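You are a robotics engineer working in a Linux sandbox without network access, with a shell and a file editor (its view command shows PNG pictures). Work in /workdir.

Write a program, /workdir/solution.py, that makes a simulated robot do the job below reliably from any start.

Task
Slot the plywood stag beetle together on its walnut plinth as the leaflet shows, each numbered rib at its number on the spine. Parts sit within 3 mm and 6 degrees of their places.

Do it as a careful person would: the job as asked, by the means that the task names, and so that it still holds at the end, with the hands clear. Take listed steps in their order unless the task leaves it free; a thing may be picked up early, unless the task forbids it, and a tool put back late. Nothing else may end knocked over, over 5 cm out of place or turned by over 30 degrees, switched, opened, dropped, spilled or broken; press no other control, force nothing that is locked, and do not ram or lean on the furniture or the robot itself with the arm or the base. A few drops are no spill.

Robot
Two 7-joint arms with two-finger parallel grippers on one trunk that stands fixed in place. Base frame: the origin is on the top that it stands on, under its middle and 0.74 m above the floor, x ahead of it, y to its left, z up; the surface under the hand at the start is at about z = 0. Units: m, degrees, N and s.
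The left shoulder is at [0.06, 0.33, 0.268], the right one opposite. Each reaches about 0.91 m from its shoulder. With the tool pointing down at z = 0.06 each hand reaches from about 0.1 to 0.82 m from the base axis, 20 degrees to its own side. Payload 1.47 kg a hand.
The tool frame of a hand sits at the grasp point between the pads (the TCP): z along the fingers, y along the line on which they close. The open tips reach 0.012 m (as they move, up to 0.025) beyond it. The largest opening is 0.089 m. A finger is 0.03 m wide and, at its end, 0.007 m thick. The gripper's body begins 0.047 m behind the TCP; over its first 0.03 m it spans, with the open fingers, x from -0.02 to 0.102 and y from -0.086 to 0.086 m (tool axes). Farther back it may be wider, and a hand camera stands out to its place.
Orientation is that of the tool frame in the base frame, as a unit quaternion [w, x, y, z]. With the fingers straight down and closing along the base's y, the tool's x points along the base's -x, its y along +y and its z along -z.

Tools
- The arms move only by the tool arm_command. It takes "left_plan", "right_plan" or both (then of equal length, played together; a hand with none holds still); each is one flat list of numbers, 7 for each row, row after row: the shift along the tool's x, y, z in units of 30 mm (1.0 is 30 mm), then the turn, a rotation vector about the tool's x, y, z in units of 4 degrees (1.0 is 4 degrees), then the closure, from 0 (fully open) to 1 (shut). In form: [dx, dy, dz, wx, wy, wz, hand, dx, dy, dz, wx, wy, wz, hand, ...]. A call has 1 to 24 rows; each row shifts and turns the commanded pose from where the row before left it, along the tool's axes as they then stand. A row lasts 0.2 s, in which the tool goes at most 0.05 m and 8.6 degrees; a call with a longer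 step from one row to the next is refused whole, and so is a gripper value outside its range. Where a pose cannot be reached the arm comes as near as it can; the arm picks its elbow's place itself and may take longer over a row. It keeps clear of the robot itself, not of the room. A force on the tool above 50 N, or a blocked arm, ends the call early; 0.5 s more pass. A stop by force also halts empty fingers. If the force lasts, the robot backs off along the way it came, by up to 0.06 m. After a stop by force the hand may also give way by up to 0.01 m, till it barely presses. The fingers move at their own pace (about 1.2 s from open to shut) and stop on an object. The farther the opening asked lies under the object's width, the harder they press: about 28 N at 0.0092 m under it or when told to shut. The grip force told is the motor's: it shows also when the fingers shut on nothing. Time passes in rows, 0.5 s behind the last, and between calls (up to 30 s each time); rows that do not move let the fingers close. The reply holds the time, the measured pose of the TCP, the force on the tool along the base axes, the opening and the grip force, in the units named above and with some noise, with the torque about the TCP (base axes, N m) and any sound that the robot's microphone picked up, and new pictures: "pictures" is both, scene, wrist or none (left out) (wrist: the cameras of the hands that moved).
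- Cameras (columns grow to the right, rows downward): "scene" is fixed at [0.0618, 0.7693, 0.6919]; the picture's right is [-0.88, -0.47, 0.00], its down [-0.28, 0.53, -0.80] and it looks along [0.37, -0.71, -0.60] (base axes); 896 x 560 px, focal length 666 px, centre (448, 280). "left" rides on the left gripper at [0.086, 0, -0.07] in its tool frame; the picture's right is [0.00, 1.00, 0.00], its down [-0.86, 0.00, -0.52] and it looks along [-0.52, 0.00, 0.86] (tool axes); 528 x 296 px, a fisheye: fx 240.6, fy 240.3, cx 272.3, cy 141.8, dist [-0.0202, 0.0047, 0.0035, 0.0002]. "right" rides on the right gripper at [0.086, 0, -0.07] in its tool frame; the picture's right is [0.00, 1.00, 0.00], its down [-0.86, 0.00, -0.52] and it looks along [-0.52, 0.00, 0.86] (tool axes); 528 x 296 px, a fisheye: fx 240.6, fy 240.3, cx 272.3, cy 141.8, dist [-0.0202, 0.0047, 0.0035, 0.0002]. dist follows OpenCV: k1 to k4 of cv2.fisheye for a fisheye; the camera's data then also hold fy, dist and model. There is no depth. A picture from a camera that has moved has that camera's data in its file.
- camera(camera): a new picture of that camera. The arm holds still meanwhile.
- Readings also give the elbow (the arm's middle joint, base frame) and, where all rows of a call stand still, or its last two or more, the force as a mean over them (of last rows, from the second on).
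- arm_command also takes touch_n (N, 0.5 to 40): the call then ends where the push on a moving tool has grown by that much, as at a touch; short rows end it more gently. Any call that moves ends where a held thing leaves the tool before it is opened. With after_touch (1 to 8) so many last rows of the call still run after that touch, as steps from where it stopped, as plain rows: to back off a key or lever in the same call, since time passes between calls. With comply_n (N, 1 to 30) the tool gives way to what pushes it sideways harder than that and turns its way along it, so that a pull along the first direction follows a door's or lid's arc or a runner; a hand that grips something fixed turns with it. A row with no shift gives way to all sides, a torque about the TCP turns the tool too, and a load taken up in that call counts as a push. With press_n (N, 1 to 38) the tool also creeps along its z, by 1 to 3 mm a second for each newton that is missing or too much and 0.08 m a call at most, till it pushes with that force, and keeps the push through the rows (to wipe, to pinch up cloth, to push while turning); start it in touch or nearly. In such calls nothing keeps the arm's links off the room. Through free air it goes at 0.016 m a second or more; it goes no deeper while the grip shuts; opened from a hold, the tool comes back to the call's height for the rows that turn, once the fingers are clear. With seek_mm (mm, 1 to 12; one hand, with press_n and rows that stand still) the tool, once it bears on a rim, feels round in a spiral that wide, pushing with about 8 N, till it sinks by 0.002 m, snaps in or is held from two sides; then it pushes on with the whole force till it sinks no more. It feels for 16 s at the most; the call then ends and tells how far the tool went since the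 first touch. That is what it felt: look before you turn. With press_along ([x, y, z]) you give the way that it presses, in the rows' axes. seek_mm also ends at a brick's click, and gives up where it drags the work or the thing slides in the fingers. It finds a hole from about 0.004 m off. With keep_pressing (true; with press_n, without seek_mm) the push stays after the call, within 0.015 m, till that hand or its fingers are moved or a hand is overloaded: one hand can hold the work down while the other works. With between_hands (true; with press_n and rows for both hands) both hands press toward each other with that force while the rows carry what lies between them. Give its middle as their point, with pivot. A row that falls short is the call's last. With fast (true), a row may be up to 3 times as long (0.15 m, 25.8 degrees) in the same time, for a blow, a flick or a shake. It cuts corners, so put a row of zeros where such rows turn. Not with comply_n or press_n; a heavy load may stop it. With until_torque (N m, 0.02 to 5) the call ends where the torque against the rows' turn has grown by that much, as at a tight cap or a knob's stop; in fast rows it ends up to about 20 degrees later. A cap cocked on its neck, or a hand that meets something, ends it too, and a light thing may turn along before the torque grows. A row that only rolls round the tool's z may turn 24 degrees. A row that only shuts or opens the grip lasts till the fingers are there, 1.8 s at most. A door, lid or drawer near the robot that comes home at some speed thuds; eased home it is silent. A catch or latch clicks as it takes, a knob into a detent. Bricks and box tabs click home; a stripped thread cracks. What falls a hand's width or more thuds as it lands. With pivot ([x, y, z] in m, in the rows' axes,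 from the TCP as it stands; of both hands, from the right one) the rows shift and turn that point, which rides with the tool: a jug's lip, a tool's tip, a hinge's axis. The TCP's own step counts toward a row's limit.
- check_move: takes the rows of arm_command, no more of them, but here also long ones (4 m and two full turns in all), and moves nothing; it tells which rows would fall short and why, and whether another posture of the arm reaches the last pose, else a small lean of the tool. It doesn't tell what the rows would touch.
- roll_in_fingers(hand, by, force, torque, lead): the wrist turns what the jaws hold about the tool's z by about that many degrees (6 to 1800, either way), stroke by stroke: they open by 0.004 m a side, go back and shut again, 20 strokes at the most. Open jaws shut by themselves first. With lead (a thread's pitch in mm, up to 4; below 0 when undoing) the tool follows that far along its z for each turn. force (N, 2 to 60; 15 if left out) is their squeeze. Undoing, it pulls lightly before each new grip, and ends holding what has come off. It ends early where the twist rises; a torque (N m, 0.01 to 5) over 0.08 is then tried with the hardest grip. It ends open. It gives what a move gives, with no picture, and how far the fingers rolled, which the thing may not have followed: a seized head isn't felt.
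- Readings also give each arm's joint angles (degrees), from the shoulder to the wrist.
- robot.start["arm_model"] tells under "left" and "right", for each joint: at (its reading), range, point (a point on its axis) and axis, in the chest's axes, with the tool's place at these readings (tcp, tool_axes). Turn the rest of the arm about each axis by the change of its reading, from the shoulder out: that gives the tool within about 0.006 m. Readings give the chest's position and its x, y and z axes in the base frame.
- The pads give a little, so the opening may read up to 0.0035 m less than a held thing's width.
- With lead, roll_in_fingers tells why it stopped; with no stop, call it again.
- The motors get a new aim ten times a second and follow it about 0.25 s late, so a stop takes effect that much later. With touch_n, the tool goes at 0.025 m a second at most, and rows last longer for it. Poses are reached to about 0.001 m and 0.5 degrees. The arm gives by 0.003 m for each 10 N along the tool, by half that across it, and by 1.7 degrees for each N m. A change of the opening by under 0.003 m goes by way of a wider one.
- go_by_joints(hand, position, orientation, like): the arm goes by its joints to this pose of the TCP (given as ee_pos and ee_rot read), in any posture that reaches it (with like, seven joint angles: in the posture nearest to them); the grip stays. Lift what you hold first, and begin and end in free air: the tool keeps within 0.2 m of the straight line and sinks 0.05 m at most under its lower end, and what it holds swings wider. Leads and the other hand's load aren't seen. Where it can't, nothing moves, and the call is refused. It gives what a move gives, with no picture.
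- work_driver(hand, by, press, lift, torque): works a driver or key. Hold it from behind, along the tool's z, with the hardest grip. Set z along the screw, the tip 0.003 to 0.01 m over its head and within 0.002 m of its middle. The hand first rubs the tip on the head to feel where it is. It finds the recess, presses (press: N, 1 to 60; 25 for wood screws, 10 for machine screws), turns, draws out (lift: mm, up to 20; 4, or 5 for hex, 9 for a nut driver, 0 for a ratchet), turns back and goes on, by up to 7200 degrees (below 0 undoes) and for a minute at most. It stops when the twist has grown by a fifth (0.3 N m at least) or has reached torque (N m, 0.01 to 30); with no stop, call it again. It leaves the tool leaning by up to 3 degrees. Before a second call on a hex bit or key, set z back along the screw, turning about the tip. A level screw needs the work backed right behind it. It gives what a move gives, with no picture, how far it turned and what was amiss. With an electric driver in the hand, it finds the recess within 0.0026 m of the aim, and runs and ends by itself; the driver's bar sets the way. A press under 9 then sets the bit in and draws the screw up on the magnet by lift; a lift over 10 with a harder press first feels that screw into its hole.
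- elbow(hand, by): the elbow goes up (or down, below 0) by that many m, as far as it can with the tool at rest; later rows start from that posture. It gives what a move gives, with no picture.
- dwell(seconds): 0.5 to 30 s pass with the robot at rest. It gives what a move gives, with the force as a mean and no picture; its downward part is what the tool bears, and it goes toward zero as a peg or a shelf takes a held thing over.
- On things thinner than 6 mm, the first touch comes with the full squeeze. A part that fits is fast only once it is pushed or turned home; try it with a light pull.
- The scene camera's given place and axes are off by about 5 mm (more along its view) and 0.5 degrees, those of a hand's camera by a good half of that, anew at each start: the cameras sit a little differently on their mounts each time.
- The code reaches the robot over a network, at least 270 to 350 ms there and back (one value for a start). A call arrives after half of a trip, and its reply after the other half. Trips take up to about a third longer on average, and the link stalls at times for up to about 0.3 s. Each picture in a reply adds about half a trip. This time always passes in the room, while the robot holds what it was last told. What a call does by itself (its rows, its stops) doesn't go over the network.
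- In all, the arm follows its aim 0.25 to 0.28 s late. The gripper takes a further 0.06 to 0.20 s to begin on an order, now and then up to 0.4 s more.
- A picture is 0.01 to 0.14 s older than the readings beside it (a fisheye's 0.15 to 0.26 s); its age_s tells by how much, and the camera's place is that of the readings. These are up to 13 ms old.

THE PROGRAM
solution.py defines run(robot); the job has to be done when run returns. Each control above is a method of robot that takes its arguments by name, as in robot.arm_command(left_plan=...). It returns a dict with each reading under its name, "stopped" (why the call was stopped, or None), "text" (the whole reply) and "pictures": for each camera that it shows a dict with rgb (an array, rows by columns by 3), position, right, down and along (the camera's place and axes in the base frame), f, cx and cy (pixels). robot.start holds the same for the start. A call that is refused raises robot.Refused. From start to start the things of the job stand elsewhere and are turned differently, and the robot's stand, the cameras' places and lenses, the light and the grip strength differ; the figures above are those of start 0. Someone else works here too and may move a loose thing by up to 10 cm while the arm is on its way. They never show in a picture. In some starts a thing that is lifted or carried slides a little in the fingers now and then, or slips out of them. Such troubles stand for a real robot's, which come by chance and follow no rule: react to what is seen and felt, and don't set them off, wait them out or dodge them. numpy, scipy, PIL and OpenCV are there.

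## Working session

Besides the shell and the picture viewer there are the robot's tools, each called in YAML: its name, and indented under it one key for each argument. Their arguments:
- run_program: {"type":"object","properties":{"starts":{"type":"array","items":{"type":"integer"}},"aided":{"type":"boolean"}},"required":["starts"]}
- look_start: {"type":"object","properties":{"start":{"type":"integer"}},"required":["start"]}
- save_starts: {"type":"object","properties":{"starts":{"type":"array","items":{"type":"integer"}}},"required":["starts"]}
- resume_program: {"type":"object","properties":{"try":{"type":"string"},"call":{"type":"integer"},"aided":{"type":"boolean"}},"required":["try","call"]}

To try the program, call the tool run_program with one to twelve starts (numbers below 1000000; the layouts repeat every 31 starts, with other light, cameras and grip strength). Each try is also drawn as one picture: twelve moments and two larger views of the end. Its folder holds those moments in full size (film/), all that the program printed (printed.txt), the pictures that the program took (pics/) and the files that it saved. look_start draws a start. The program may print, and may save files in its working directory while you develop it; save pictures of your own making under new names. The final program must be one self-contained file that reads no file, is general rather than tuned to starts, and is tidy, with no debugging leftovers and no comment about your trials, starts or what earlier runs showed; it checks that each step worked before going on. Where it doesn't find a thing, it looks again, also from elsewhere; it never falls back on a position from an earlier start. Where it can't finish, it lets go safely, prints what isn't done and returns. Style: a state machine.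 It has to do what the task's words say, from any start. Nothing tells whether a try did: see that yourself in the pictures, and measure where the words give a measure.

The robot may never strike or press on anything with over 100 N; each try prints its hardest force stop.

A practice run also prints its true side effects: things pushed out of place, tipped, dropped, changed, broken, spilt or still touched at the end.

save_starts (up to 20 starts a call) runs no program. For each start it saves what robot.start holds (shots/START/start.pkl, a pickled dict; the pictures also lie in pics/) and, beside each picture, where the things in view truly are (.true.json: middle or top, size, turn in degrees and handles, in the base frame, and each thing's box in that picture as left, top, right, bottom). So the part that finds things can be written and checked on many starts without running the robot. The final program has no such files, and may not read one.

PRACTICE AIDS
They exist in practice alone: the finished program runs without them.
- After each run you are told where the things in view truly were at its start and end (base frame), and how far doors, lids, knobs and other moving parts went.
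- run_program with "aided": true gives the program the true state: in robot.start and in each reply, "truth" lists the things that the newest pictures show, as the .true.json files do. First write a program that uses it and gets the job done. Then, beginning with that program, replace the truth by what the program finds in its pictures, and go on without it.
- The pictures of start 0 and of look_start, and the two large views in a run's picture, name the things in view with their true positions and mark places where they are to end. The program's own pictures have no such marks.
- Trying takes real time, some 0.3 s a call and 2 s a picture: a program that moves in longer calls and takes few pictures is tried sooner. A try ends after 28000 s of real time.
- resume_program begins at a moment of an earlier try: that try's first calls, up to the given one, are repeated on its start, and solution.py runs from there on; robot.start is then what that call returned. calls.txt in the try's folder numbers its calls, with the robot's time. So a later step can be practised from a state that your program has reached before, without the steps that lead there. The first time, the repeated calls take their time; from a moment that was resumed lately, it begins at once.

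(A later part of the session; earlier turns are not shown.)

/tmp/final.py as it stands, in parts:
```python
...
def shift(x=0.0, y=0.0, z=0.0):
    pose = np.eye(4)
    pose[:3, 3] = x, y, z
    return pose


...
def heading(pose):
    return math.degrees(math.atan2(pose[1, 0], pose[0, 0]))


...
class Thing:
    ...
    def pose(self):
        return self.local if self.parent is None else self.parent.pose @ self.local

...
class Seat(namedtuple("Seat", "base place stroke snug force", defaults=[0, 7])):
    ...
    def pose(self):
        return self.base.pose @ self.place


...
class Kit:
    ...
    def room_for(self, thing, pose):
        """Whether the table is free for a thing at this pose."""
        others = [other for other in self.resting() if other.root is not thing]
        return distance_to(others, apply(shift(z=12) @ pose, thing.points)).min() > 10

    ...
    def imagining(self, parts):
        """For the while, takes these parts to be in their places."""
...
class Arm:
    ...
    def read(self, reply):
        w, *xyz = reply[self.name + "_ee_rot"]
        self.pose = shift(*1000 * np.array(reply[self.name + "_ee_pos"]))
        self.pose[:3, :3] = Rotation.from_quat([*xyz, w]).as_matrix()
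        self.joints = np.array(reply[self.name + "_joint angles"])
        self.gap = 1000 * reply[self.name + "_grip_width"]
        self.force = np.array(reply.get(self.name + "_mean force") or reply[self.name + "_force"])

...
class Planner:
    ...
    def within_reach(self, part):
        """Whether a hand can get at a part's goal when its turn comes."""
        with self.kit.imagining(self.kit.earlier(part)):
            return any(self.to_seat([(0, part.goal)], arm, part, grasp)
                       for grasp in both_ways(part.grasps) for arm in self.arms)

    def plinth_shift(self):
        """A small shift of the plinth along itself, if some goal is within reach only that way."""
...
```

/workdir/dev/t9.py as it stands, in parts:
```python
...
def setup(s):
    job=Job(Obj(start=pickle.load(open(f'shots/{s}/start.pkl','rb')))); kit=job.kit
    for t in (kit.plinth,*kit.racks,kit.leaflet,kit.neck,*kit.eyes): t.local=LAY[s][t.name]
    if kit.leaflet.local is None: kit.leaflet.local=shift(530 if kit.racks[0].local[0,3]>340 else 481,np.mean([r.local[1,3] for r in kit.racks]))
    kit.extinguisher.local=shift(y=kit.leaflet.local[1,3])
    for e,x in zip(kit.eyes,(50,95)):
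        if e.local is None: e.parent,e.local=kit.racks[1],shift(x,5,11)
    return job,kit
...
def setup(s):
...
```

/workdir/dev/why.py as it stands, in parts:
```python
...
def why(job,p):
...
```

```bash
cd /workdir; cat dev/why.py; cat dev/t9.py | head -80; cat dev/sim.py | head -90
```

```text
exec(open('/workdir/dev/t9.py').read())
exec(open('/workdir/dev/c3.py').read().split("job,kit,V=setup_run")[0])
def why(job,p):
    kit=job.kit
    for g in both_ways(p.grasps):
        for sym in p.turns:
            tool=p.pose@sym@g.tool
            if tool[2,2]>=0.1: continue
            gap=opening(g,6); c=hand_clearance(tool,gap,kit.resting(p))
            if distance_to([],apply(tool,hand_points(round(gap)))).min()<0: continue
            worst=min(kit.resting(p),key=lambda t:hand_clearance(tool,gap,[t])).name
            out=[]
            for arm in job.arms:
                R=list(arm.linkage.ranked(tool)); j,a=arm.posture(tool,shift(*38*way_out(tool)))
                b=[arm.linkage.balls(q,HAND_BALLS) for q,_ in R]
                out.append('%s n%d self %.0f scen %.0f awk %.1f'%(arm.name[0],len(R),max(map(arm.self_room,b),default=-99),max((arm.room(x,kit.scenery()) for x in b),default=-99),a))
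            print('w%d'%g.width,tool[:3,3].round(),'z',tool[:3,2].round(1),'x',tool[:3,0].round(1),'clear %.1f'%c,worst if c<1 else '','|',*out)
exec(open('/workdir/dev/off.py').read())
LAY=pickle.load(open('dev/lay31.pkl','rb'))
def setup(s):
    job=Job(Obj(start=pickle.load(open(f'shots/{s}/start.pkl','rb')))); kit=job.kit
    for t in (kit.plinth,*kit.racks,kit.leaflet,kit.neck,*kit.eyes): t.local=LAY[s][t.name]
    if kit.leaflet.local is None: kit.leaflet.local=shift(530 if kit.racks[0].local[0,3]>340 else 481,np.mean([r.local[1,3] for r in kit.racks]))
    kit.extinguisher.local=shift(y=kit.leaflet.local[1,3])
    for e,x in zip(kit.eyes,(50,95)):
        if e.local is None: e.parent,e.local=kit.racks[1],shift(x,5,11)
    return job,kit
def setup_run(run,s,v):
    """job with the state believed at view v of a run"""
    job=Job(Obj(start=pickle.load(open(f'shots/{s%31}/start.pkl','rb')))); kit=job.kit
    V=views_of(run,s,True)[0]; restore(kit,V[v])
    for p in kit.parts: p.done=p.parent is p.goal.base
    return job,kit,V
_setup=setup
def setup(s):
    if s<1000: return _setup(s)
    r=np.random.default_rng(s); job,kit=_setup(int(r.integers(31))); L=kit.leaflet.pose[:3,3]
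    for p in (kit.neck,*kit.eyes): p.parent=p.local=None
    old=kit.plinth.local; kit.plinth.local=None
    for _ in range(3000):
        T=shift(r.uniform(197,375),np.mean([k.local[1,3] for k in kit.racks])+r.uniform(-50,50))@turn(z=r.uniform(-180,180)); P=apply(T,kit.plinth.points)
        if distance_to(kit.things(),P,np.inf).min()>8 and min(np.linalg.norm(P[:,:2]-f,axis=1).min() for f in (*FEET,(0,0)))>95: break
    else: T=old
    kit.plinth.local=T
    for p in (kit.neck,*kit.eyes):
        while True:
            c=(r.uniform(68,605),L[1]+r.uniform(28,490)) if p is kit.neck else (r.uniform(130,540),L[1]+r.uniform(-550,-50))
            T=shift(*c)@(turn(z=r.uniform(-180,180)) if p is kit.neck else p.rests[0 if r.random()<0.94 else r.integers(1,25)]); P=apply(T,p.points)
            d=[distance_to([t],P,np.inf).min() for t in (kit.plinth,*kit.racks,kit.leaflet)]
            if d[0]>17 and min(d[1:3])>3 and d[3]>(30 if p is kit.neck else 20) and not (c[0]>L[0]-10 and abs(c[1]-L[1])<240) and min(math.dist(c,f) for f in FEET)>(106 if p is kit.neck else 150) and math.hypot(*c)>170 and all(math.dist(c,q.centre[:2])>50 for q in (kit.neck,*kit.eyes) if q.known): break
        p.found_loose(T)
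    return job,kit
"""kinematic dry run: python dev/sim.py STARTS"""
__name__='x'
exec(open('/workdir/dev/t9.py').read())
import os
class Fake:
    class Refused(Exception): pass
    def __init__(s,start):
        s.start=start; s.t=0; s.n=0
        s.lk={'left':Linkage(1),'right':Linkage(-1)}
        s.q={h:np.array(start[h+'_joint angles']) for h in s.lk}; s.T={h:read_pose(start,h) for h in s.lk}; s.gap={h:88 for h in s.lk}
    def reply(s):
        r={'stopped':None,'pictures':{}}
        for h in s.lk:
            x,y,z,w=Rotation.from_matrix(s.T[h][:3,:3]).as_quat(); C=s.T[h]@CAMERA_MOUNT
            r.update({h+'_ee_rot':[w,x,y,z],h+'_ee_pos':s.T[h][:3,3]/1000,h+'_joint angles':s.q[h],h+'_grip_width':s.gap[h]/1000,h+'_force':[0,0,0]})
            r['pictures'][h]={**s.start['pictures'][h],'right':C[:3,0],'down':C[:3,1],'along':C[:3,2]}
        return r
    def arm_command(s,**a):
        h='left' if 'left_plan' in a else 'right'; s.t+=0.9
        for row in np.reshape(a[h+'_plan'],(-1,7)):
            T=s.T[h]@shift(*row[:3]*30)@turn(*row[3:6]*4); s.t+=0.2
            if np.abs(row[:6]).max()>1e-6:
                S=np.vstack([s.lk[h].solutions(T),s.lk[h].nearby(T,s.q[h])]); d=np.linalg.norm(S-s.q[h],axis=1)
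                if d.min(initial=99)>35: print('  short',job.part and job.part.name,T[:3,3].round()); break
                s.q[h]=S[d.argmin()]; s.T[h]=T
            g=np.interp(-row[6],-np.array((1,0.93,0.8,0.5,0.3,0)),(0,5.9,18.1,44.1,61.9,88.9))
            if g>0: s.gap[h]=g; s.shut=s.__dict__.get('shut',{}); s.shut[h]=0
            elif not s.shut[h]:
                st=job.stance if job.stance.arm.name==h else job.stance.taker; s.gap[h]=st.grasp.width; s.shut[h]=1
        return s.reply()
    def go_by_joints(s,hand,position,orientation,like):
        T=shift(*1000*np.array(position)); T[:3,:3]=Rotation.from_quat([*orientation[1:],orientation[0]]).as_matrix()
        s.t+=1.5+np.abs(s.q[hand]-like).max()/60; s.n+=1
        s.T[hand]=T; s.q[hand]=np.array(like); return s.reply()
def stub(self,*a):
    self.agreement={t:np.ones(50,bool) for t in self.watched}; return self
Fit.run=stub
def survey(self):
    self.overview(); self.circle_plinth(12)
Scout.forget=lambda *a:None
Scout.survey=survey
_ins=Job.insert
def ins(self):
    st=self.stance
    if st.seat is not self.part.goal: print('  stand',self.part.name,st.arm.name,st.seat.base.name,st.seat.place[:2,3])
    elif st.cost+self.grasp.cost>9: print('  hard',self.part.name,st.arm.name,round(st.cost),st.joints.round())
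    return _ins(self)
Job.insert=ins
_ho=Job.hand_over
def ho(self):
    print('  handover',self.part.name,self.stance.arm.name,round(self.stance.cost)); return _ho(self)
Job.hand_over=ho
for s in map(int,sys.argv[1:]):
    job,kit=setup(s); R=Fake(job.arms[0].robot.start)
    for a in job.arms: a.robot=R
    exec(os.environ.get('PRE',''))
    t0=time.time(); print('start',s); job.run(); print('  sim %.0f s, %d swings, cpu %.0f'%(R.t,R.n,time.time()-t0),flush=True)
```

```bash
cd /workdir; cat > /tmp/w.py <<'E'
__name__='x'
exec(open('/workdir/dev/why.py').read())
job,kit=setup(1030)
p=kit.parts[-2]
print(kit.plinth.local[:2,3],heading(kit.plinth.local),[ (r.local[:2,3].round(),round(heading(r.local))) for r in kit.racks], p.goal.pose[:3,3])
with kit.imagining(kit.parts[:-2]):
    why(job,p)
    print('goal')
    with kit.imagining([p]): why(job,p)
print(job.planner.within_reach(p), job.planner.plinth_shift())
before=kit.plinth.local
for d in (20,43,-20,-43):
    w=d*before[:2,0]; kit.plinth.local=shift(*w)@before
    f=job.planner.within_reach(p); kit.plinth.local=before
    print(d,f,kit.room_for(kit.plinth,shift(*w)@before))
E
python /tmp/w.py
```

```text
[204.37 193.29] -128.41884399245285 [(array([313., 593.]), -90), (array([ 282., -109.]), -91)] [158.12 236.36  12.  ]
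w76 [282. -47.  37.] z [-0.  0. -1.] x [ 1. -0. -0.] clear 6.0  | l n5 self 163 scen 57 awk 0.0 r n5 self 126 scen 57 awk 0.0
w76 [304. -47.  37.] z [ 0. -0. -1.] x [-1.  0. -0.] clear 6.0  | l n5 self 134 scen 57 awk 0.0 r n5 self 134 scen 57 awk 0.0
w76 [282. -47.  37.] z [-0.  0. -1.] x [-1.  0.  0.] clear 6.0  | l n5 self 113 scen 57 awk 0.0 r n5 self 113 scen 57 awk 0.0
w76 [304. -47.  37.] z [ 0. -0. -1.] x [ 1. -0.  0.] clear 6.0  | l n5 self 184 scen 57 awk 0.0 r n5 self 137 scen 57 awk 0.0
w76 [282. -47.  39.] z [ 0.2 -0.  -1. ] x [ 1.  -0.   0.2] clear 6.0  | l n5 self 145 scen 58 awk 0.0 r n5 self 145 scen 58 awk 4.5
w76 [304. -47.  39.] z [-0.2  0.  -1. ] x [-1.   0.   0.2] clear 6.0  | l n5 self 153 scen 58 awk 0.0 r n5 self 153 scen 58 awk 0.0
w76 [282. -47.  39.] z [ 0.2 -0.  -1. ] x [-1.   0.  -0.2] clear 6.0  | l n5 self 98 scen 58 awk 0.0 r n5 self 98 scen 58 awk 4.5
w76 [304. -47.  39.] z [-0.2  0.  -1. ] x [ 1.  -0.  -0.2] clear 6.0  | l n5 self 203 scen 58 awk 0.0 r n5 self 165 scen 58 awk 0.0
w76 [284. -47.  41.] z [ 0.3 -0.  -0.9] x [ 0.9 -0.   0.3] clear 5.9  | l n5 self 130 scen 57 awk 0.0 r n5 self 112 scen 57 awk 0.2
w76 [302. -47.  41.] z [-0.3  0.  -0.9] x [-0.9  0.   0.3] clear 5.9  | l n5 self 171 scen 57 awk 0.0 r n5 self 171 scen 57 awk 0.0
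w76 [284. -47.  41.] z [ 0.3 -0.  -0.9] x [-0.9  0.  -0.3] clear 5.9  | l n5 self 90 scen 57 awk 0.0 r n5 self 90 scen 57 awk 0.2
w76 [302. -47.  41.] z [-0.3  0.  -0.9] x [ 0.9 -0.  -0.3] clear 5.9  | l n5 self 217 scen 57 awk 0.0 r n5 self 193 scen 57 awk 0.0
w76 [287. -47.  43.] z [ 0.6 -0.  -0.8] x [ 0.8 -0.   0.6] clear 5.6  | l n5 self 89 scen 51 awk 0.2 r n5 self 4 scen 51 awk 7.2
w76 [300. -47.  43.] z [-0.6  0.  -0.8] x [-0.8  0.   0.6] clear 5.6  | l n5 self 201 scen 51 awk 0.0 r n5 self 201 scen 51 awk 0.0
w76 [287. -47.  43.] z [ 0.6 -0.  -0.8] x [-0.8  0.  -0.6] clear 5.6  | l n5 self 85 scen 35 awk 0.2 r n5 self 4 scen 35 awk 7.2
w76 [300. -47.  43.] z [-0.6  0.  -0.8] x [ 0.8 -0.  -0.6] clear 5.6  | l n5 self 205 scen 35 awk 0.0 r n5 self 205 scen 35 awk 0.0
w76 [288. -47.  43.] z [ 0.8 -0.  -0.6] x [ 0.6 -0.   0.8] clear 5.3  | l n5 self 41 scen 40 awk 0.9 r n5 self -43 scen 40 awk inf
w76 [299. -47.  43.] z [-0.8  0.  -0.6] x [-0.6  0.   0.8] clear 5.3  | l n5 self 163 scen 40 awk 0.0 r n5 self 163 scen 40 awk 0.0
w76 [288. -47.  43.] z [ 0.8 -0.  -0.6] x [-0.6  0.  -0.8] clear -6.2 rack of the spine | l n5 self 41 scen 3 awk 3.6 r n4 self 41 scen 3 awk 12.4
w76 [299. -47.  43.] z [-0.8  0.  -0.6] x [ 0.6 -0.  -0.8] clear 5.3  | l n5 self 163 scen 3 awk 2.7 r n5 self 163 scen 3 awk 2.7
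goal
w76 [150. 243.  43.] z [-0.  0. -1.] x [ 0.8 -0.6 -0. ] clear -8.1 rib 6 | l n5 self -2 scen 63 awk inf r n5 self -65 scen 63 awk inf
w76 [167. 230.  43.] z [ 0. -0. -1.] x [-0.8  0.6 -0. ] clear -12.1 rib 5 | l n5 self -24 scen 63 awk inf r n5 self -78 scen 63 awk inf
w76 [150. 243.  43.] z [-0.  0. -1.] x [-0.8  0.6  0. ] clear 3.1  | l n5 self -45 scen 63 awk inf r n5 self -99 scen 63 awk inf
w76 [167. 230.  43.] z [ 0. -0. -1.] x [ 0.8 -0.6  0. ] clear -13.1 rib 5 | l n5 self 20 scen 63 awk 11.2 r n5 self -43 scen 63 awk inf
w76 [149. 243.  45.] z [ 0.1 -0.1 -1. ] x [ 0.8 -0.6  0.2] clear 5.6  | l n0 self -99 scen -99 awk inf r n5 self -105 scen 64 awk inf
w76 [167. 229.  45.] z [-0.1  0.1 -1. ] x [-0.8  0.6  0.2] clear -16.5 rib 4 | l n0 self -99 scen -99 awk inf r n5 self -61 scen 64 awk inf
w76 [149. 243.  45.] z [ 0.1 -0.1 -1. ] x [-0.8  0.6 -0.2] clear 6.4  | l n0 self -99 scen -99 awk inf r n5 self -109 scen 64 awk inf
w76 [167. 229.  45.] z [-0.1  0.1 -1. ] x [ 0.8 -0.6 -0.2] clear -16.5 rib 4 | l n0 self -99 scen -99 awk inf r n5 self -13 scen 64 awk inf
w76 [151. 242.  47.] z [ 0.3 -0.2 -0.9] x [ 0.7 -0.6  0.3] clear 6.6  | l n0 self -99 scen -99 awk inf r n5 self -139 scen 63 awk inf
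w76 [165. 231.  47.] z [-0.3  0.2 -0.9] x [-0.7  0.6  0.3] clear -19.3 rib 3 | l n5 self 6 scen 63 awk 10.5 r n5 self -48 scen 63 awk inf
w76 [151. 242.  47.] z [ 0.3 -0.2 -0.9] x [-0.7  0.6 -0.3] clear 6.6  | l n0 self -99 scen -99 awk inf r n5 self -139 scen 63 awk inf
w76 [165. 231.  47.] z [-0.3  0.2 -0.9] x [ 0.7 -0.6 -0.3] clear -19.3 rib 3 | l n5 self 57 scen 63 awk 7.2 r n5 self 3 scen 63 awk inf
w76 [153. 240.  49.] z [ 0.4 -0.4 -0.8] x [ 0.6 -0.5  0.6] clear 3.8  | l n0 self -99 scen -99 awk inf r n5 self -154 scen 57 awk inf
w76 [163. 232.  49.] z [-0.4  0.4 -0.8] x [-0.6  0.5  0.6] clear -23.2 rib 5 | l n5 self 34 scen 57 awk 9.5 r n5 self -20 scen 57 awk inf
w76 [153. 240.  49.] z [ 0.4 -0.4 -0.8] x [-0.6  0.5 -0.6] clear 3.8  | l n0 self -99 scen -99 awk inf r n5 self -154 scen 41 awk inf
w76 [163. 232.  49.] z [-0.4  0.4 -0.8] x [ 0.6 -0.5 -0.6] clear -23.2 rib 5 | l n5 self 73 scen 41 awk 0.0 r n5 self 23 scen 41 awk 0.4
w76 [154. 240.  49.] z [ 0.6 -0.5 -0.6] x [ 0.5 -0.4  0.8] clear 3.3  | l n0 self -99 scen -99 awk inf r n5 self -143 scen 46 awk inf
w76 [162. 233.  49.] z [-0.6  0.5 -0.6] x [-0.5  0.4  0.8] clear -32.3 rib 5 | l n5 self 65 scen 46 awk 8.5 r n5 self 11 scen 46 awk inf
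w76 [154. 240.  49.] z [ 0.6 -0.5 -0.6] x [-0.5  0.4 -0.8] clear 3.3  | l n0 self -99 scen -99 awk inf r n5 self -143 scen 9 awk inf
w76 [162. 233.  49.] z [-0.6  0.5 -0.6] x [ 0.5 -0.4 -0.8] clear -2.1 rib 5 | l n5 self 88 scen 9 awk 2.0 r n5 self 34 scen 9 awk 2.2
False [-0. -0.]
20 False True
43 False False
-20 False True
-43 False True
```

```bash
cd /workdir; cat src/*.py > solution.py; python -c "import solution"; rm -rf /tmp/src_032; cp -r src /tmp/src_032; md5sum solution.py; wc -l solution.py
```

```text
61b769bdf3213e6998fa0fabc5e23bc4  solution.py
2266 solution.py
```

run_program:
  starts: [179,180,181,182,183,184,185,186,187,188,189,190]

```text
start 179: the program ran to its end; ended at 1312 s after 536 calls; force stops 0; side effects: none; picture: runs/032_start179/film.png
truly, at the start (base frame, m): walnut plinth middle [0.277, 0.269, 0.012], turned -16.0 degrees; wide leg arch middle [0.411, 0.472, 0.036], turned -90.0 degrees; medium leg arch middle [0.415, 0.598, 0.035], turned -90.0 degrees; narrow leg arch middle [0.371, 0.472, 0.035], turned -90.0 degrees; shell rib middle [0.245, 0.598, 0.022], turned -90.0 degrees; shell rib middle [0.251, 0.472, 0.026], turned -90.0 degrees; shell rib middle [0.313, 0.598, 0.03], turned -90.0 degrees; shell rib middle [0.381, 0.598, 0.032], turned -90.0 degrees; shell rib middle [0.331, 0.472, 0.033], turned -90.0 degrees; shell rib middle [0.347, 0.598, 0.032], turned -90.0 degrees; chest rib middle [0.291, 0.472, 0.028], turned -90.0 degrees; chest rib middle [0.279, 0.598, 0.026], turned -90.0 degrees; neck piece middle [0.37, 0.694, 0.012], turned 3.0 degrees; feeler piece middle [0.211, 0.472, 0.023], turned -90.0 degrees; spine piece middle [0.379, -0.151, 0.042], turned -105.0 degrees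; wing rail middle [0.352, -0.078, 0.026], turned -105.0 degrees
truly, at the end (base frame, m): walnut plinth middle [0.277, 0.269, 0.012], turned -16.0 degrees; wide leg arch middle [0.208, 0.29, 0.042], turned -106.0 degrees; medium leg arch middle [0.271, 0.271, 0.041], turned -106.0 degrees; narrow leg arch middle [0.339, 0.251, 0.041], turned 74.0 degrees; shell rib middle [0.176, 0.299, 0.088], turned 74.0 degrees; shell rib middle [0.197, 0.293, 0.092], turned -107.0 degrees; shell rib middle [0.218, 0.287, 0.095], turned -107.0 degrees; shell rib middle [0.24, 0.281, 0.097], turned -107.0 degrees; shell rib middle [0.261, 0.274, 0.098], turned -107.0 degrees; shell rib middle [0.282, 0.268, 0.097], turned -106.0 degrees; chest rib middle [0.307, 0.261, 0.094], turned 71.0 degrees; chest rib middle [0.328, 0.255, 0.092], turned 73.0 degrees; neck piece middle [0.351, 0.248, 0.08], turned 74.0 degrees; feeler piece middle [0.374, 0.241, 0.115], turned -106.0 degrees; spine piece middle [0.281, 0.268, 0.082], turned -16.0 degrees; wing rail middle [0.235, 0.303, 0.108], turned -16.0 degrees
The beetle is complete.

start 180: the program ran to its end; ended at 1657 s after 668 calls; force stops 0; side effects: none; picture: runs/032_start180/film.png
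truly, at the start (base frame, m): walnut plinth middle [0.248, 0.174, 0.012], turned -176.0 degrees; wide leg arch middle [0.414, 0.474, 0.036], turned -90.0 degrees; medium leg arch middle [0.419, 0.6, 0.035], turned -90.0 degrees; narrow leg arch middle [0.374, 0.474, 0.035], turned -90.0 degrees; shell rib middle [0.249, 0.601, 0.022], turned -90.0 degrees; shell rib middle [0.254, 0.475, 0.026], turned -90.0 degrees; shell rib middle [0.317, 0.6, 0.03], turned -90.0 degrees; shell rib middle [0.385, 0.6, 0.032], turned -90.0 degrees; shell rib middle [0.334, 0.474, 0.033], turned -90.0 degrees; shell rib middle [0.351, 0.6, 0.032], turned -90.0 degrees; chest rib middle [0.294, 0.474, 0.028], turned -90.0 degrees; chest rib middle [0.283, 0.6, 0.026], turned -90.0 degrees; neck piece middle [0.228, 0.39, 0.012], turned 38.0 degrees; feeler piece middle [0.214, 0.475, 0.023], turned -90.0 degrees; spine piece middle [0.371, -0.103, 0.042], turned -89.0 degrees; wing rail middle [0.325, -0.041, 0.026], turned -89.0 degrees
truly, at the end (base frame, m): walnut plinth middle [0.248, 0.174, 0.012], turned -176.0 degrees; wide leg arch middle [0.32, 0.179, 0.042], turned 94.0 degrees; medium leg arch middle [0.254, 0.174, 0.041], turned -86.0 degrees; narrow leg arch middle [0.183, 0.169, 0.041], turned -86.0 degrees; shell rib middle [0.352, 0.181, 0.088], turned 94.0 degrees; shell rib middle [0.331, 0.18, 0.092], turned -86.0 degrees; shell rib middle [0.309, 0.178, 0.095], turned 94.0 degrees; shell rib middle [0.287, 0.177, 0.097], turned 94.0 degrees; shell rib middle [0.265, 0.175, 0.098], turned -86.0 degrees; shell rib middle [0.243, 0.173, 0.097], turned 94.0 degrees; chest rib middle [0.217, 0.172, 0.094], turned 97.0 degrees; chest rib middle [0.195, 0.17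, 0.092], turned -86.0 degrees; neck piece middle [0.171, 0.169, 0.08], turned 94.0 degrees; feeler piece middle [0.147, 0.167, 0.115], turned 95.0 degrees; spine piece middle [0.243, 0.174, 0.082], turned -176.0 degrees; wing rail middle [0.299, 0.158, 0.108], turned -176.0 degrees
Trouble: the wide leg arch has left the fingers
Trouble: the left arm was stopped: stopped (left hand): the held thing left the tool; the commanded pose is now the measured one
Trouble: the rack of the ribs is not where it was
The beetle is complete.

start 181: the program ran to its end; ended at 2107 s after 851 calls; force stops 0; side effects: none; picture: runs/032_start181/film.png
truly, at the start (base frame, m): walnut plinth middle [0.224, 0.182, 0.012], turned -96.0 degrees; wide leg arch middle [0.47, 0.416, 0.036], turned -93.0 degrees; medium leg arch middle [0.481, 0.542, 0.035], turned -93.0 degrees; narrow leg arch middle [0.43, 0.418, 0.035], turned -93.0 degrees; shell rib middle [0.311, 0.55, 0.022], turned -93.0 degrees; shell rib middle [0.31, 0.424, 0.026], turned -93.0 degrees; shell rib middle [0.379, 0.547, 0.03], turned -93.0 degrees; shell rib middle [0.447, 0.543, 0.032], turned -93.0 degrees; shell rib middle [0.39, 0.42, 0.033], turned -93.0 degrees; shell rib middle [0.413, 0.545, 0.032], turned -93.0 degrees; chest rib middle [0.35, 0.422, 0.028], turned -93.0 degrees; chest rib middle [0.345, 0.549, 0.026], turned -93.0 degrees; neck piece middle [0.214, 0.478, 0.012], turned -40.0 degrees; feeler piece middle [0.271, 0.426, 0.023], turned -93.0 degrees; spine piece middle [0.463, -0.156, 0.042], turned -90.0 degrees; wing rail middle [0.418, -0.093, 0.026], turned -90.0 degrees
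truly, at the end (base frame, m): walnut plinth middle [0.224, 0.182, 0.012], turned -96.0 degrees; wide leg arch middle [0.231, 0.253, 0.042], turned 174.0 degrees; medium leg arch middle [0.225, 0.188, 0.041], turned 174.0 degrees; narrow leg arch middle [0.218, 0.117, 0.041], turned 174.0 degrees; shell rib middle [0.234, 0.286, 0.088], turned 175.0 degrees; shell rib middle [0.232, 0.264, 0.092], turned 174.0 degrees; shell rib middle [0.23, 0.242, 0.095], turned 174.0 degrees; shell rib middle [0.228, 0.221, 0.097], turned 174.0 degrees; shell rib middle [0.226, 0.199, 0.098], turned -6.0 degrees; shell rib middle [0.224, 0.177, 0.097], turned -3.0 degrees; chest rib middle [0.222, 0.151, 0.094], turned 177.0 degrees; chest rib middle [0.219, 0.129, 0.092], turned 177.0 degrees; feeler piece middle [0.27, 0.426, 0.023], turned -93.0 degrees; spine piece middle [0.224, 0.177, 0.082], turned -95.0 degrees; wing rail middle [0.249, 0.229, 0.108], turned -95.0 degrees; wing rail middle [0.21, 0.234, 0.108], turned -95.0 degrees
Trouble: the left eye was not between the fingers
Trouble: the left eye is out of reach
Trouble: the left eye is out of reach
Trouble: the left eye is out of reach
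Trouble: the left eye is out of reach
Trouble: the left eye is out of reach
Trouble: the left eye is out of reach
Trouble: the left eye is out of reach
Trouble: the left eye is out of reach
Trouble: the left eye is out of reach
Not done: left eye, right eye, title plate, feeler

start 182: the program ran to its end; ended at 1538 s after 598 calls; force stops 0; side effects: none; picture: runs/032_start182/film.png
truly, at the start (base frame, m): walnut plinth middle [0.228, 0.197, 0.012], turned 101.0 degrees; wide leg arch middle [0.422, 0.488, 0.036], turned -92.0 degrees; medium leg arch middle [0.431, 0.614, 0.035], turned -92.0 degrees; narrow leg arch middle [0.382, 0.489, 0.035], turned -92.0 degrees; shell rib middle [0.261, 0.62, 0.022], turned -92.0 degrees; shell rib middle [0.262, 0.493, 0.026], turned -92.0 degrees; shell rib middle [0.329, 0.617, 0.03], turned -92.0 degrees; shell rib middle [0.397, 0.615, 0.032], turned -92.0 degrees; shell rib middle [0.342, 0.491, 0.033], turned -92.0 degrees; shell rib middle [0.363, 0.616, 0.032], turned -92.0 degrees; chest rib middle [0.302, 0.492, 0.028], turned -92.0 degrees; chest rib middle [0.295, 0.618, 0.026], turned -92.0 degrees; neck piece middle [0.24, 0.369, 0.012], turned -117.0 degrees; feeler piece middle [0.222, 0.495, 0.023], turned -92.0 degrees; spine piece middle [0.377, -0.116, 0.042], turned -92.0 degrees; wing rail middle [0.334, -0.05, 0.026], turned -92.0 degrees
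truly, at the end (base frame, m): walnut plinth middle [0.228, 0.197, 0.012], turned 101.0 degrees; wide leg arch middle [0.242, 0.127, 0.042], turned -169.0 degrees; medium leg arch middle [0.229, 0.191, 0.041], turned -169.0 degrees; narrow leg arch middle [0.216, 0.261, 0.041], turned 11.0 degrees; shell rib middle [0.249, 0.094, 0.088], turned 12.0 degrees; shell rib middle [0.244, 0.116, 0.092], turned -169.0 degrees; shell rib middle [0.24, 0.137, 0.095], turned -169.0 degrees; shell rib middle [0.236, 0.159, 0.097], turned -169.0 degrees; shell rib middle [0.232, 0.181, 0.098], turned 11.0 degrees; shell rib middle [0.227, 0.202, 0.097], turned -169.0 degrees; chest rib middle [0.222, 0.228, 0.094], turned -172.0 degrees; chest rib middle [0.218, 0.249, 0.092], turned -169.0 degrees; neck piece middle [0.213, 0.273, 0.08], turned -169.0 degrees; feeler piece middle [0.209, 0.296, 0.115], turned -169.0 degrees; spine piece middle [0.227, 0.202, 0.082], turned 101.0 degrees; wing rail middle [0.218, 0.144, 0.108], turned 101.0 degrees
Trouble: the left eye was not between the fingers
Trouble: the left eye has left the fingers
The beetle is complete.

start 183: the program ran to its end; ended at 1189 s after 491 calls; force stops 0; side effects: none; picture: runs/032_start183/film.png
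truly, at the start (base frame, m): walnut plinth middle [0.358, 0.134, 0.012], turned 85.0 degrees; wide leg arch middle [0.46, 0.41, 0.036], turned -90.0 degrees; medium leg arch middle [0.465, 0.536, 0.035], turned -90.0 degrees; narrow leg arch middle [0.42, 0.41, 0.035], turned -90.0 degrees; shell rib middle [0.295, 0.537, 0.022], turned -90.0 degrees; shell rib middle [0.3, 0.411, 0.026], turned -90.0 degrees; shell rib middle [0.363, 0.536, 0.03], turned -90.0 degrees; shell rib middle [0.431, 0.536, 0.032], turned -90.0 degrees; shell rib middle [0.38, 0.41, 0.033], turned -90.0 degrees; shell rib middle [0.397, 0.536, 0.032], turned -90.0 degrees; chest rib middle [0.34, 0.411, 0.028], turned -90.0 degrees; chest rib middle [0.329, 0.537, 0.026], turned -90.0 degrees; neck piece middle [0.594, 0.463, 0.012], turned -150.0 degrees; feeler piece middle [0.26, 0.411, 0.023], turned -90.0 degrees; spine piece middle [0.454, -0.153, 0.042], turned -95.0 degrees; wing rail middle [0.415, -0.086, 0.026], turned -95.0 degrees
truly, at the end (base frame, m): walnut plinth middle [0.358, 0.134, 0.012], turned 85.0 degrees; wide leg arch middle [0.351, 0.062, 0.042], turned 175.0 degrees; medium leg arch middle [0.357, 0.128, 0.041], turned 175.0 degrees; narrow leg arch middle [0.363, 0.199, 0.041], turned 175.0 degrees; shell rib middle [0.348, 0.029, 0.088], turned -5.0 degrees; shell rib middle [0.35, 0.051, 0.092], turned -4.0 degrees; shell rib middle [0.352, 0.073, 0.095], turned -3.0 degrees; shell rib middle [0.354, 0.095, 0.097], turned -3.0 degrees; shell rib middle [0.356, 0.117, 0.098], turned -4.0 degrees; shell rib middle [0.358, 0.139, 0.097], turned 175.0 degrees; chest rib middle [0.361, 0.165, 0.094], turned -2.0 degrees; chest rib middle [0.363, 0.187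, 0.092], turned 175.0 degrees; feeler piece middle [0.367, 0.235, 0.115], turned 175.0 degrees; spine piece middle [0.358, 0.138, 0.082], turned 85.0 degrees; wing rail middle [0.333, 0.085, 0.108], turned 85.0 degrees; wing rail middle [0.373, 0.083, 0.108], turned -95.0 degrees
The beetle is complete.

start 184: the program ran to its end; ended at 1326 s after 535 calls; force stops 0; side effects: none; picture: runs/032_start184/film.png
truly, at the start (base frame, m): walnut plinth middle [0.265, 0.247, 0.012], turned 13.0 degrees; wide leg arch middle [0.46, 0.476, 0.036], turned -90.0 degrees; medium leg arch middle [0.465, 0.602, 0.035], turned -90.0 degrees; narrow leg arch middle [0.42, 0.476, 0.035], turned -90.0 degrees; shell rib middle [0.295, 0.603, 0.022], turned -90.0 degrees; shell rib middle [0.3, 0.477, 0.026], turned -90.0 degrees; shell rib middle [0.363, 0.602, 0.03], turned -90.0 degrees; shell rib middle [0.431, 0.602, 0.032], turned -90.0 degrees; shell rib middle [0.38, 0.476, 0.033], turned -90.0 degrees; shell rib middle [0.397, 0.602, 0.032], turned -90.0 degrees; chest rib middle [0.34, 0.476, 0.028], turned -90.0 degrees; chest rib middle [0.329, 0.602, 0.026], turned -90.0 degrees; neck piece middle [0.582, 0.478, 0.012], turned -116.0 degrees; feeler piece middle [0.26, 0.477, 0.023], turned -90.0 degrees; spine piece middle [0.466, -0.109, 0.042], turned -96.0 degrees; wing rail middle [0.428, -0.042, 0.026], turned -96.0 degrees
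truly, at the end (base frame, m): walnut plinth middle [0.265, 0.247, 0.012], turned 13.0 degrees; wide leg arch middle [0.195, 0.231, 0.042], turned 103.0 degrees; medium leg arch middle [0.259, 0.246, 0.041], turned 103.0 degrees; narrow leg arch middle [0.328, 0.261, 0.041], turned -77.0 degrees; shell rib middle [0.163, 0.224, 0.088], turned 103.0 degrees; shell rib middle [0.184, 0.229, 0.092], turned 103.0 degrees; shell rib middle [0.206, 0.234, 0.095], turned 103.0 degrees; shell rib middle [0.227, 0.238, 0.097], turned 103.0 degrees; shell rib middle [0.249, 0.243, 0.098], turned -77.0 degrees; shell rib middle [0.27, 0.248, 0.097], turned -78.0 degrees; chest rib middle [0.295, 0.254, 0.094], turned -80.0 degrees; chest rib middle [0.317, 0.259, 0.092], turned 104.0 degrees; feeler piece middle [0.364, 0.269, 0.115], turned -75.0 degrees; spine piece middle [0.27, 0.248, 0.082], turned 13.0 degrees; wing rail middle [0.212, 0.256, 0.108], turned 12.0 degrees; wing rail middle [0.221, 0.216, 0.108], turned 13.0 degrees
The beetle is complete.

start 185: the program ran to its end; ended at 1262 s after 526 calls; force stops 0; side effects: none; picture: runs/032_start185/film.png
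truly, at the start (base frame, m): walnut plinth middle [0.221, -0.076, 0.012], turned -20.0 degrees; wide leg arch middle [0.471, 0.183, 0.036], turned -89.0 degrees; medium leg arch middle [0.472, 0.31, 0.035], turned -89.0 degrees; narrow leg arch middle [0.431, 0.183, 0.035], turned -89.0 degrees; shell rib middle [0.303, 0.306, 0.022], turned -89.0 degrees; shell rib middle [0.311, 0.18, 0.026], turned -89.0 degrees; shell rib middle [0.371, 0.307, 0.03], turned -89.0 degrees; shell rib middle [0.439, 0.309, 0.032], turned -89.0 degrees; shell rib middle [0.391, 0.182, 0.033], turned -89.0 degrees; shell rib middle [0.405, 0.308, 0.032], turned -89.0 degrees; chest rib middle [0.351, 0.181, 0.028], turned -89.0 degrees; chest rib middle [0.337, 0.307, 0.026], turned -89.0 degrees; neck piece middle [0.438, 0.037, 0.012], turned 119.0 degrees; feeler piece middle [0.271, 0.179, 0.023], turned -89.0 degrees; spine piece middle [0.463, -0.456, 0.042], turned -90.0 degrees; wing rail middle [0.418, -0.393, 0.026], turned -90.0 degrees
truly, at the end (base frame, m): walnut plinth middle [0.221, -0.076, 0.012], turned -20.0 degrees; wide leg arch middle [0.153, -0.051, 0.042], turned -110.0 degrees; medium leg arch middle [0.216, -0.074, 0.041], turned 70.0 degrees; narrow leg arch middle [0.283, -0.098, 0.041], turned 70.0 degrees; shell rib middle [0.123, -0.041, 0.088], turned -109.0 degrees; shell rib middle [0.143, -0.048, 0.092], turned 68.0 degrees; shell rib middle [0.164, -0.055, 0.095], turned 68.0 degrees; shell rib middle [0.185, -0.063, 0.097], turned -112.0 degrees; shell rib middle [0.205, -0.07, 0.098], turned 68.0 degrees; shell rib middle [0.226, -0.078, 0.097], turned -109.0 degrees; chest rib middle [0.251, -0.086, 0.094], turned -107.0 degrees;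 chest rib middle [0.271, -0.094, 0.092], turned -107.0 degrees; neck piece middle [0.294, -0.102, 0.08], turned -110.0 degrees; feeler piece middle [0.317, -0.11, 0.115], turned 70.0 degrees; spine piece middle [0.226, -0.078, 0.082], turned -20.0 degrees; wing rail middle [0.182, -0.041, 0.108], turned -20.0 degrees
The beetle is complete.

start 186: the program ran to its end; ended at 1437 s after 570 calls; force stops 0; side effects: none; picture: runs/032_start186/film.png
truly, at the start (base frame, m): walnut plinth middle [0.31, -0.072, 0.012], turned -91.0 degrees; wide leg arch middle [0.461, 0.227, 0.036], turned -93.0 degrees; medium leg arch middle [0.471, 0.353, 0.035], turned -93.0 degrees; narrow leg arch middle [0.421, 0.229, 0.035], turned -93.0 degrees; shell rib middle [0.301, 0.361, 0.022], turned -93.0 degrees; shell rib middle [0.301, 0.235, 0.026], turned -93.0 degrees; shell rib middle [0.369, 0.358, 0.03], turned -93.0 degrees; shell rib middle [0.437, 0.355, 0.032], turned -93.0 degrees; shell rib middle [0.381, 0.231, 0.033], turned -93.0 degrees; shell rib middle [0.403, 0.356, 0.032], turned -93.0 degrees; chest rib middle [0.341, 0.233, 0.028], turned -93.0 degrees; chest rib middle [0.335, 0.359, 0.026], turned -93.0 degrees; neck piece middle [0.189, 0.055, 0.012], turned 28.0 degrees; feeler piece middle [0.261, 0.237, 0.023], turned -93.0 degrees; spine piece middle [0.465, -0.379, 0.042], turned -81.0 degrees; wing rail middle [0.411, -0.323, 0.026], turned -81.0 degrees
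truly, at the end (base frame, m): walnut plinth middle [0.31, -0.072, 0.012], turned -91.0 degrees; wide leg arch middle [0.311, 0.0, 0.042], turned -1.0 degrees; medium leg arch middle [0.31, -0.066, 0.041], turned -1.0 degrees; narrow leg arch middle [0.309, -0.137, 0.041], turned -1.0 degrees; shell rib middle [0.311, 0.033, 0.088], turned -1.0 degrees; shell rib middle [0.311, 0.011, 0.092], turned -1.0 degrees; shell rib middle [0.311, -0.011, 0.095], turned -1.0 degrees; shell rib middle [0.31, -0.033, 0.097], turned -1.0 degrees; shell rib middle [0.31, -0.055, 0.098], turned 179.0 degrees; shell rib middle [0.31, -0.077, 0.097], turned 179.0 degrees; chest rib middle [0.309, -0.103, 0.094], turned -178.0 degrees; chest rib middle [0.309, -0.125, 0.092], turned 180.0 degrees; neck piece middle [0.309, -0.149, 0.08], turned 179.0 degrees; feeler piece middle [0.308, -0.173, 0.115], turned -1.0 degrees; spine piece middle [0.31, -0.077, 0.082], turned -91.0 degrees; wing rail middle [0.331, -0.022, 0.108], turned -91.0 degrees
Trouble: the rib 7 has left the fingers
The beetle is complete.

start 187: the program ran to its end; ended at 1032 s after 401 calls; force stops 0; side effects: none; picture: runs/032_start187/film.png
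truly, at the start (base frame, m): walnut plinth middle [0.318, 0.172, 0.012], turned -66.0 degrees; wide leg arch middle [0.461, 0.422, 0.036], turned -90.0 degrees; medium leg arch middle [0.465, 0.548, 0.035], turned -90.0 degrees; narrow leg arch middle [0.421, 0.422, 0.035], turned -90.0 degrees; shell rib middle [0.295, 0.548, 0.022], turned -90.0 degrees; shell rib middle [0.301, 0.422, 0.026], turned -90.0 degrees; shell rib middle [0.363, 0.548, 0.03], turned -90.0 degrees; shell rib middle [0.431, 0.548, 0.032], turned -90.0 degrees; shell rib middle [0.381, 0.422, 0.033], turned -90.0 degrees; shell rib middle [0.397, 0.548, 0.032], turned -90.0 degrees; chest rib middle [0.341, 0.422, 0.028], turned -90.0 degrees; chest rib middle [0.329, 0.548, 0.026], turned -90.0 degrees; neck piece middle [0.602, 0.431, 0.012], turned 167.0 degrees; feeler piece middle [0.261, 0.422, 0.023], turned -90.0 degrees; spine piece middle [0.463, -0.157, 0.042], turned -90.0 degrees; wing rail middle [0.418, -0.093, 0.026], turned -90.0 degrees
truly, at the end (base frame, m): walnut plinth middle [0.318, 0.172, 0.012], turned -66.0 degrees; wide leg arch middle [0.289, 0.237, 0.042], turned 24.0 degrees; medium leg arch middle [0.316, 0.177, 0.041], turned 24.0 degrees; narrow leg arch middle [0.344, 0.112, 0.041], turned -156.0 degrees; shell rib middle [0.276, 0.268, 0.088], turned 26.0 degrees; shell rib middle [0.285, 0.247, 0.092], turned -154.0 degrees; shell rib middle [0.293, 0.227, 0.095], turned -154.0 degrees; shell rib middle [0.302, 0.207, 0.097], turned 26.0 degrees; shell rib middle [0.311, 0.187, 0.098], turned 21.0 degrees; shell rib middle [0.32, 0.167, 0.097], turned 24.0 degrees; chest rib middle [0.33, 0.143, 0.094], turned -159.0 degrees; chest rib middle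 [0.339, 0.123, 0.092], turned -156.0 degrees; neck piece middle [0.583, 0.494, 0.003], turned 143.0 degrees; feeler piece middle [0.26, 0.422, 0.023], turned -90.0 degrees; spine piece middle [0.32, 0.167, 0.082], turned -66.0 degrees; wing rail middle [0.418, -0.093, 0.026], turned -90.0 degrees
Trouble: the neck has left the fingers
Trouble: the neck was not gripped
Trouble: the neck was not gripped
Trouble: the neck was not gripped
Trouble: the neck was not gripped
Trouble: the neck was not gripped
Trouble: the neck was not gripped
Trouble: the neck was not gripped
Trouble: the neck was not gripped
Trouble: the neck was not gripped
Not done: neck, left wing rail, right wing rail, head, left eye, right eye, title plate, feeler

start 188: the program ran to its end; ended at 1304 s after 543 calls; force stops 0; side effects: none; picture: runs/032_start188/film.png
truly, at the start (base frame, m): walnut plinth middle [0.249, 0.167, 0.012], turned -133.0 degrees; wide leg arch middle [0.475, 0.421, 0.036], turned -89.0 degrees; medium leg arch middle [0.476, 0.547, 0.035], turned -89.0 degrees; narrow leg arch middle [0.435, 0.42, 0.035], turned -89.0 degrees; shell rib middle [0.306, 0.543, 0.022], turned -89.0 degrees; shell rib middle [0.315, 0.417, 0.026], turned -89.0 degrees; shell rib middle [0.374, 0.544, 0.03], turned -89.0 degrees; shell rib middle [0.442, 0.546, 0.032], turned -89.0 degrees; shell rib middle [0.395, 0.419, 0.033], turned -89.0 degrees; shell rib middle [0.408, 0.545, 0.032], turned -89.0 degrees; chest rib middle [0.355, 0.418, 0.028], turned -89.0 degrees; chest rib middle [0.34, 0.544, 0.026], turned -89.0 degrees; neck piece middle [0.17, 0.579, 0.012], turned 49.0 degrees; feeler piece middle [0.275, 0.416, 0.023], turned -89.0 degrees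; spine piece middle [0.47, -0.155, 0.042], turned -83.0 degrees; wing rail middle [0.417, -0.097, 0.026], turned -83.0 degrees
truly, at the end (base frame, m): walnut plinth middle [0.249, 0.167, 0.012], turned -133.0 degrees; wide leg arch middle [0.298, 0.22, 0.042], turned 137.0 degrees; medium leg arch middle [0.253, 0.172, 0.041], turned 137.0 degrees; narrow leg arch middle [0.204, 0.12, 0.041], turned 137.0 degrees; shell rib middle [0.32, 0.244, 0.088], turned -43.0 degrees; shell rib middle [0.305, 0.228, 0.092], turned 137.0 degrees; shell rib middle [0.29, 0.212, 0.095], turned 137.0 degrees; shell rib middle [0.275, 0.196, 0.097], turned -43.0 degrees; shell rib middle [0.26, 0.179, 0.098], turned 137.0 degrees; shell rib middle [0.245, 0.163, 0.097], turned 137.0 degrees; chest rib middle [0.228, 0.144, 0.094], turned 140.0 degrees; chest rib middle [0.212, 0.128, 0.092], turned -40.0 degrees; neck piece middle [0.196, 0.111, 0.08], turned -43.0 degrees; feeler piece middle [0.18, 0.093, 0.115], turned 138.0 degrees; spine piece middle [0.246, 0.164, 0.082], turned -133.0 degrees; wing rail middle [0.298, 0.19, 0.108], turned -133.0 degrees
The beetle is complete.

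start 189: the program ran to its end; ended at 1404 s after 600 calls; force stops 0; side effects: none; picture: runs/032_start189/film.png
truly, at the start (base frame, m): walnut plinth middle [0.279, 0.205, 0.012], turned -157.0 degrees; wide leg arch middle [0.466, 0.418, 0.036], turned -93.0 degrees; medium leg arch middle [0.476, 0.544, 0.035], turned -93.0 degrees; narrow leg arch middle [0.426, 0.42, 0.035], turned -93.0 degrees; shell rib middle [0.306, 0.551, 0.022], turned -93.0 degrees; shell rib middle [0.306, 0.425, 0.026], turned -93.0 degrees; shell rib middle [0.374, 0.548, 0.03], turned -93.0 degrees; shell rib middle [0.442, 0.545, 0.032], turned -93.0 degrees; shell rib middle [0.386, 0.422, 0.033], turned -93.0 degrees; shell rib middle [0.408, 0.547, 0.032], turned -93.0 degrees; chest rib middle [0.346, 0.423, 0.028], turned -93.0 degrees; chest rib middle [0.34, 0.55, 0.026], turned -93.0 degrees; neck piece middle [0.389, 0.634, 0.012], turned -35.0 degrees; feeler piece middle [0.266, 0.427, 0.023], turned -93.0 degrees; spine piece middle [0.45, -0.154, 0.042], turned -92.0 degrees; wing rail middle [0.407, -0.089, 0.026], turned -92.0 degrees
truly, at the end (base frame, m): walnut plinth middle [0.279, 0.205, 0.012], turned -157.0 degrees; wide leg arch middle [0.345, 0.234, 0.042], turned -67.0 degrees; medium leg arch middle [0.284, 0.207, 0.041], turned -67.0 degrees; narrow leg arch middle [0.219, 0.179, 0.041], turned 113.0 degrees; shell rib middle [0.375, 0.247, 0.088], turned -67.0 degrees; shell rib middle [0.355, 0.238, 0.092], turned -67.0 degrees; shell rib middle [0.335, 0.229, 0.095], turned 113.0 degrees; shell rib middle [0.314, 0.221, 0.097], turned 113.0 degrees; shell rib middle [0.294, 0.212, 0.098], turned -67.0 degrees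; shell rib middle [0.274, 0.203, 0.097], turned -66.0 degrees; chest rib middle [0.25, 0.192, 0.094], turned 116.0 degrees; chest rib middle [0.23, 0.184, 0.092], turned -64.0 degrees; feeler piece middle [0.186, 0.164, 0.115], turned 114.0 degrees; spine piece middle [0.274, 0.203, 0.082], turned -156.0 degrees; wing rail middle [0.332, 0.206, 0.108], turned -157.0 degrees; wing rail middle [0.317, 0.244, 0.108], turned -156.0 degrees
Trouble: the rib 2 has left the fingers
The beetle is complete.

start 190: the program ran to its end; ended at 1206 s after 480 calls; force stops 0; side effects: none; picture: runs/032_start190/film.png
truly, at the start (base frame, m): walnut plinth middle [0.293, -0.084, 0.012], turned -30.0 degrees; wide leg arch middle [0.461, 0.122, 0.036], turned -90.0 degrees; medium leg arch middle [0.465, 0.248, 0.035], turned -90.0 degrees; narrow leg arch middle [0.421, 0.122, 0.035], turned -90.0 degrees; shell rib middle [0.295, 0.248, 0.022], turned -90.0 degrees; shell rib middle [0.301, 0.122, 0.026], turned -90.0 degrees; shell rib middle [0.363, 0.248, 0.03], turned -90.0 degrees; shell rib middle [0.431, 0.248, 0.032], turned -90.0 degrees; shell rib middle [0.381, 0.122, 0.033], turned -90.0 degrees; shell rib middle [0.397, 0.248, 0.032], turned -90.0 degrees; chest rib middle [0.341, 0.122, 0.028], turned -90.0 degrees; chest rib middle [0.329, 0.248, 0.026], turned -90.0 degrees; neck piece middle [0.522, 0.232, 0.012], turned -175.0 degrees; feeler piece middle [0.261, 0.122, 0.023], turned -90.0 degrees; spine piece middle [0.473, -0.451, 0.042], turned -89.0 degrees; wing rail middle [0.428, -0.388, 0.026], turned -89.0 degrees
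truly, at the end (base frame, m): walnut plinth middle [0.293, -0.084, 0.012], turned -30.0 degrees; wide leg arch middle [0.231, -0.047, 0.042], turned 60.0 degrees; medium leg arch middle [0.288, -0.08, 0.041], turned 60.0 degrees; narrow leg arch middle [0.349, -0.116, 0.041], turned 60.0 degrees; shell rib middle [0.203, -0.03, 0.088], turned -120.0 degrees; shell rib middle [0.222, -0.041, 0.092], turned 59.0 degrees; shell rib middle [0.241, -0.053, 0.095], turned 59.0 degrees; shell rib middle [0.26, -0.064, 0.097], turned 60.0 degrees; shell rib middle [0.279, -0.075, 0.098], turned 60.0 degrees; shell rib middle [0.298, -0.086, 0.097], turned -120.0 degrees; chest rib middle [0.32, -0.099, 0.094], turned -123.0 degrees; chest rib middle [0.339, -0.11, 0.092], turned 62.0 degrees; neck piece middle [0.36, -0.123, 0.08], turned -121.0 degrees; feeler piece middle [0.381, -0.135, 0.115], turned 59.0 degrees; spine piece middle [0.297, -0.086, 0.082], turned -31.0 degrees; wing rail middle [0.261, -0.041, 0.108], turned -31.0 degrees
The beetle is complete.
```

```bash
cd /workdir; ls runs/032_start181 runs/032_start181/pics | head -30; ls runs/032_start181/pics | wc -l; tail -n 60 runs/032_start187/calls.txt | cut -c1-260
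```

```text
runs/032_start181:
calls.txt
film
film.png
pics
printed.txt
solution.py

runs/032_start181/pics:
000_left.json
000_left.png
000_right.json
000_right.png
000_scene.json
000_scene.png
002_left.json
002_left.png
005_left.json
005_left.png
007_left.json
007_left.png
010_left.json
010_left.png
012_left.json
012_left.png
015_right.json
015_right.png
017_right.json
017_right.png
020_right.json
464
342 779.1 s go_by_joints
343 780.1 s arm_command
344 792.1 s go_by_joints
345 793.1 s arm_command
346 794.9 s arm_command
347 798.2 s go_by_joints
348 802.9 s arm_command
349 803.9 s arm_command
350 806.3 s go_by_joints
351 807.3 s arm_command
352 813.6 s arm_command
353 816.2 s go_by_joints
354 818.9 s go_by_joints
355 822.0 s arm_command
356 823.0 s arm_command
357 824.5 s arm_command
358 827.6 s go_by_joints
359 830.9 s arm_command
360 831.9 s arm_command
361 834.3 s go_by_joints
362 835.3 s arm_command
363 851.7 s arm_command
364 853.9 s go_by_joints
365 854.9 s arm_command
366 859.0 s arm_command
367 861.4 s arm_command
368 874.5 s go_by_joints
369 875.5 s arm_command
370 879.6 s arm_command
371 881.8 s arm_command
372 895.0 s go_by_joints
373 896.0 s arm_command
374 900.2 s arm_command
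375 902.6 s arm_command
376 912.3 s go_by_joints
377 913.3 s arm_command
378 917.5 s arm_command
379 919.6 s arm_command
380 933.6 s go_by_joints
381 934.6 s arm_command
382 938.7 s arm_command
383 940.9 s arm_command
384 955.2 s go_by_joints
385 956.2 s arm_command
386 960.2 s arm_command
387 962.4 s arm_command
388 974.0 s go_by_joints
389 975.0 s arm_command
390 979.0 s arm_command
391 981.2 s arm_command
392 996.2 s go_by_joints
393 997.2 s arm_command
394 1001.3 s arm_command
395 1003.5 s arm_command
396 1018.2 s go_by_joints
397 1019.2 s arm_command
398 1023.3 s arm_command
399 1025.7 s arm_command
400 1029.1 s go_by_joints
401 1031.5 s go_by_joints
```

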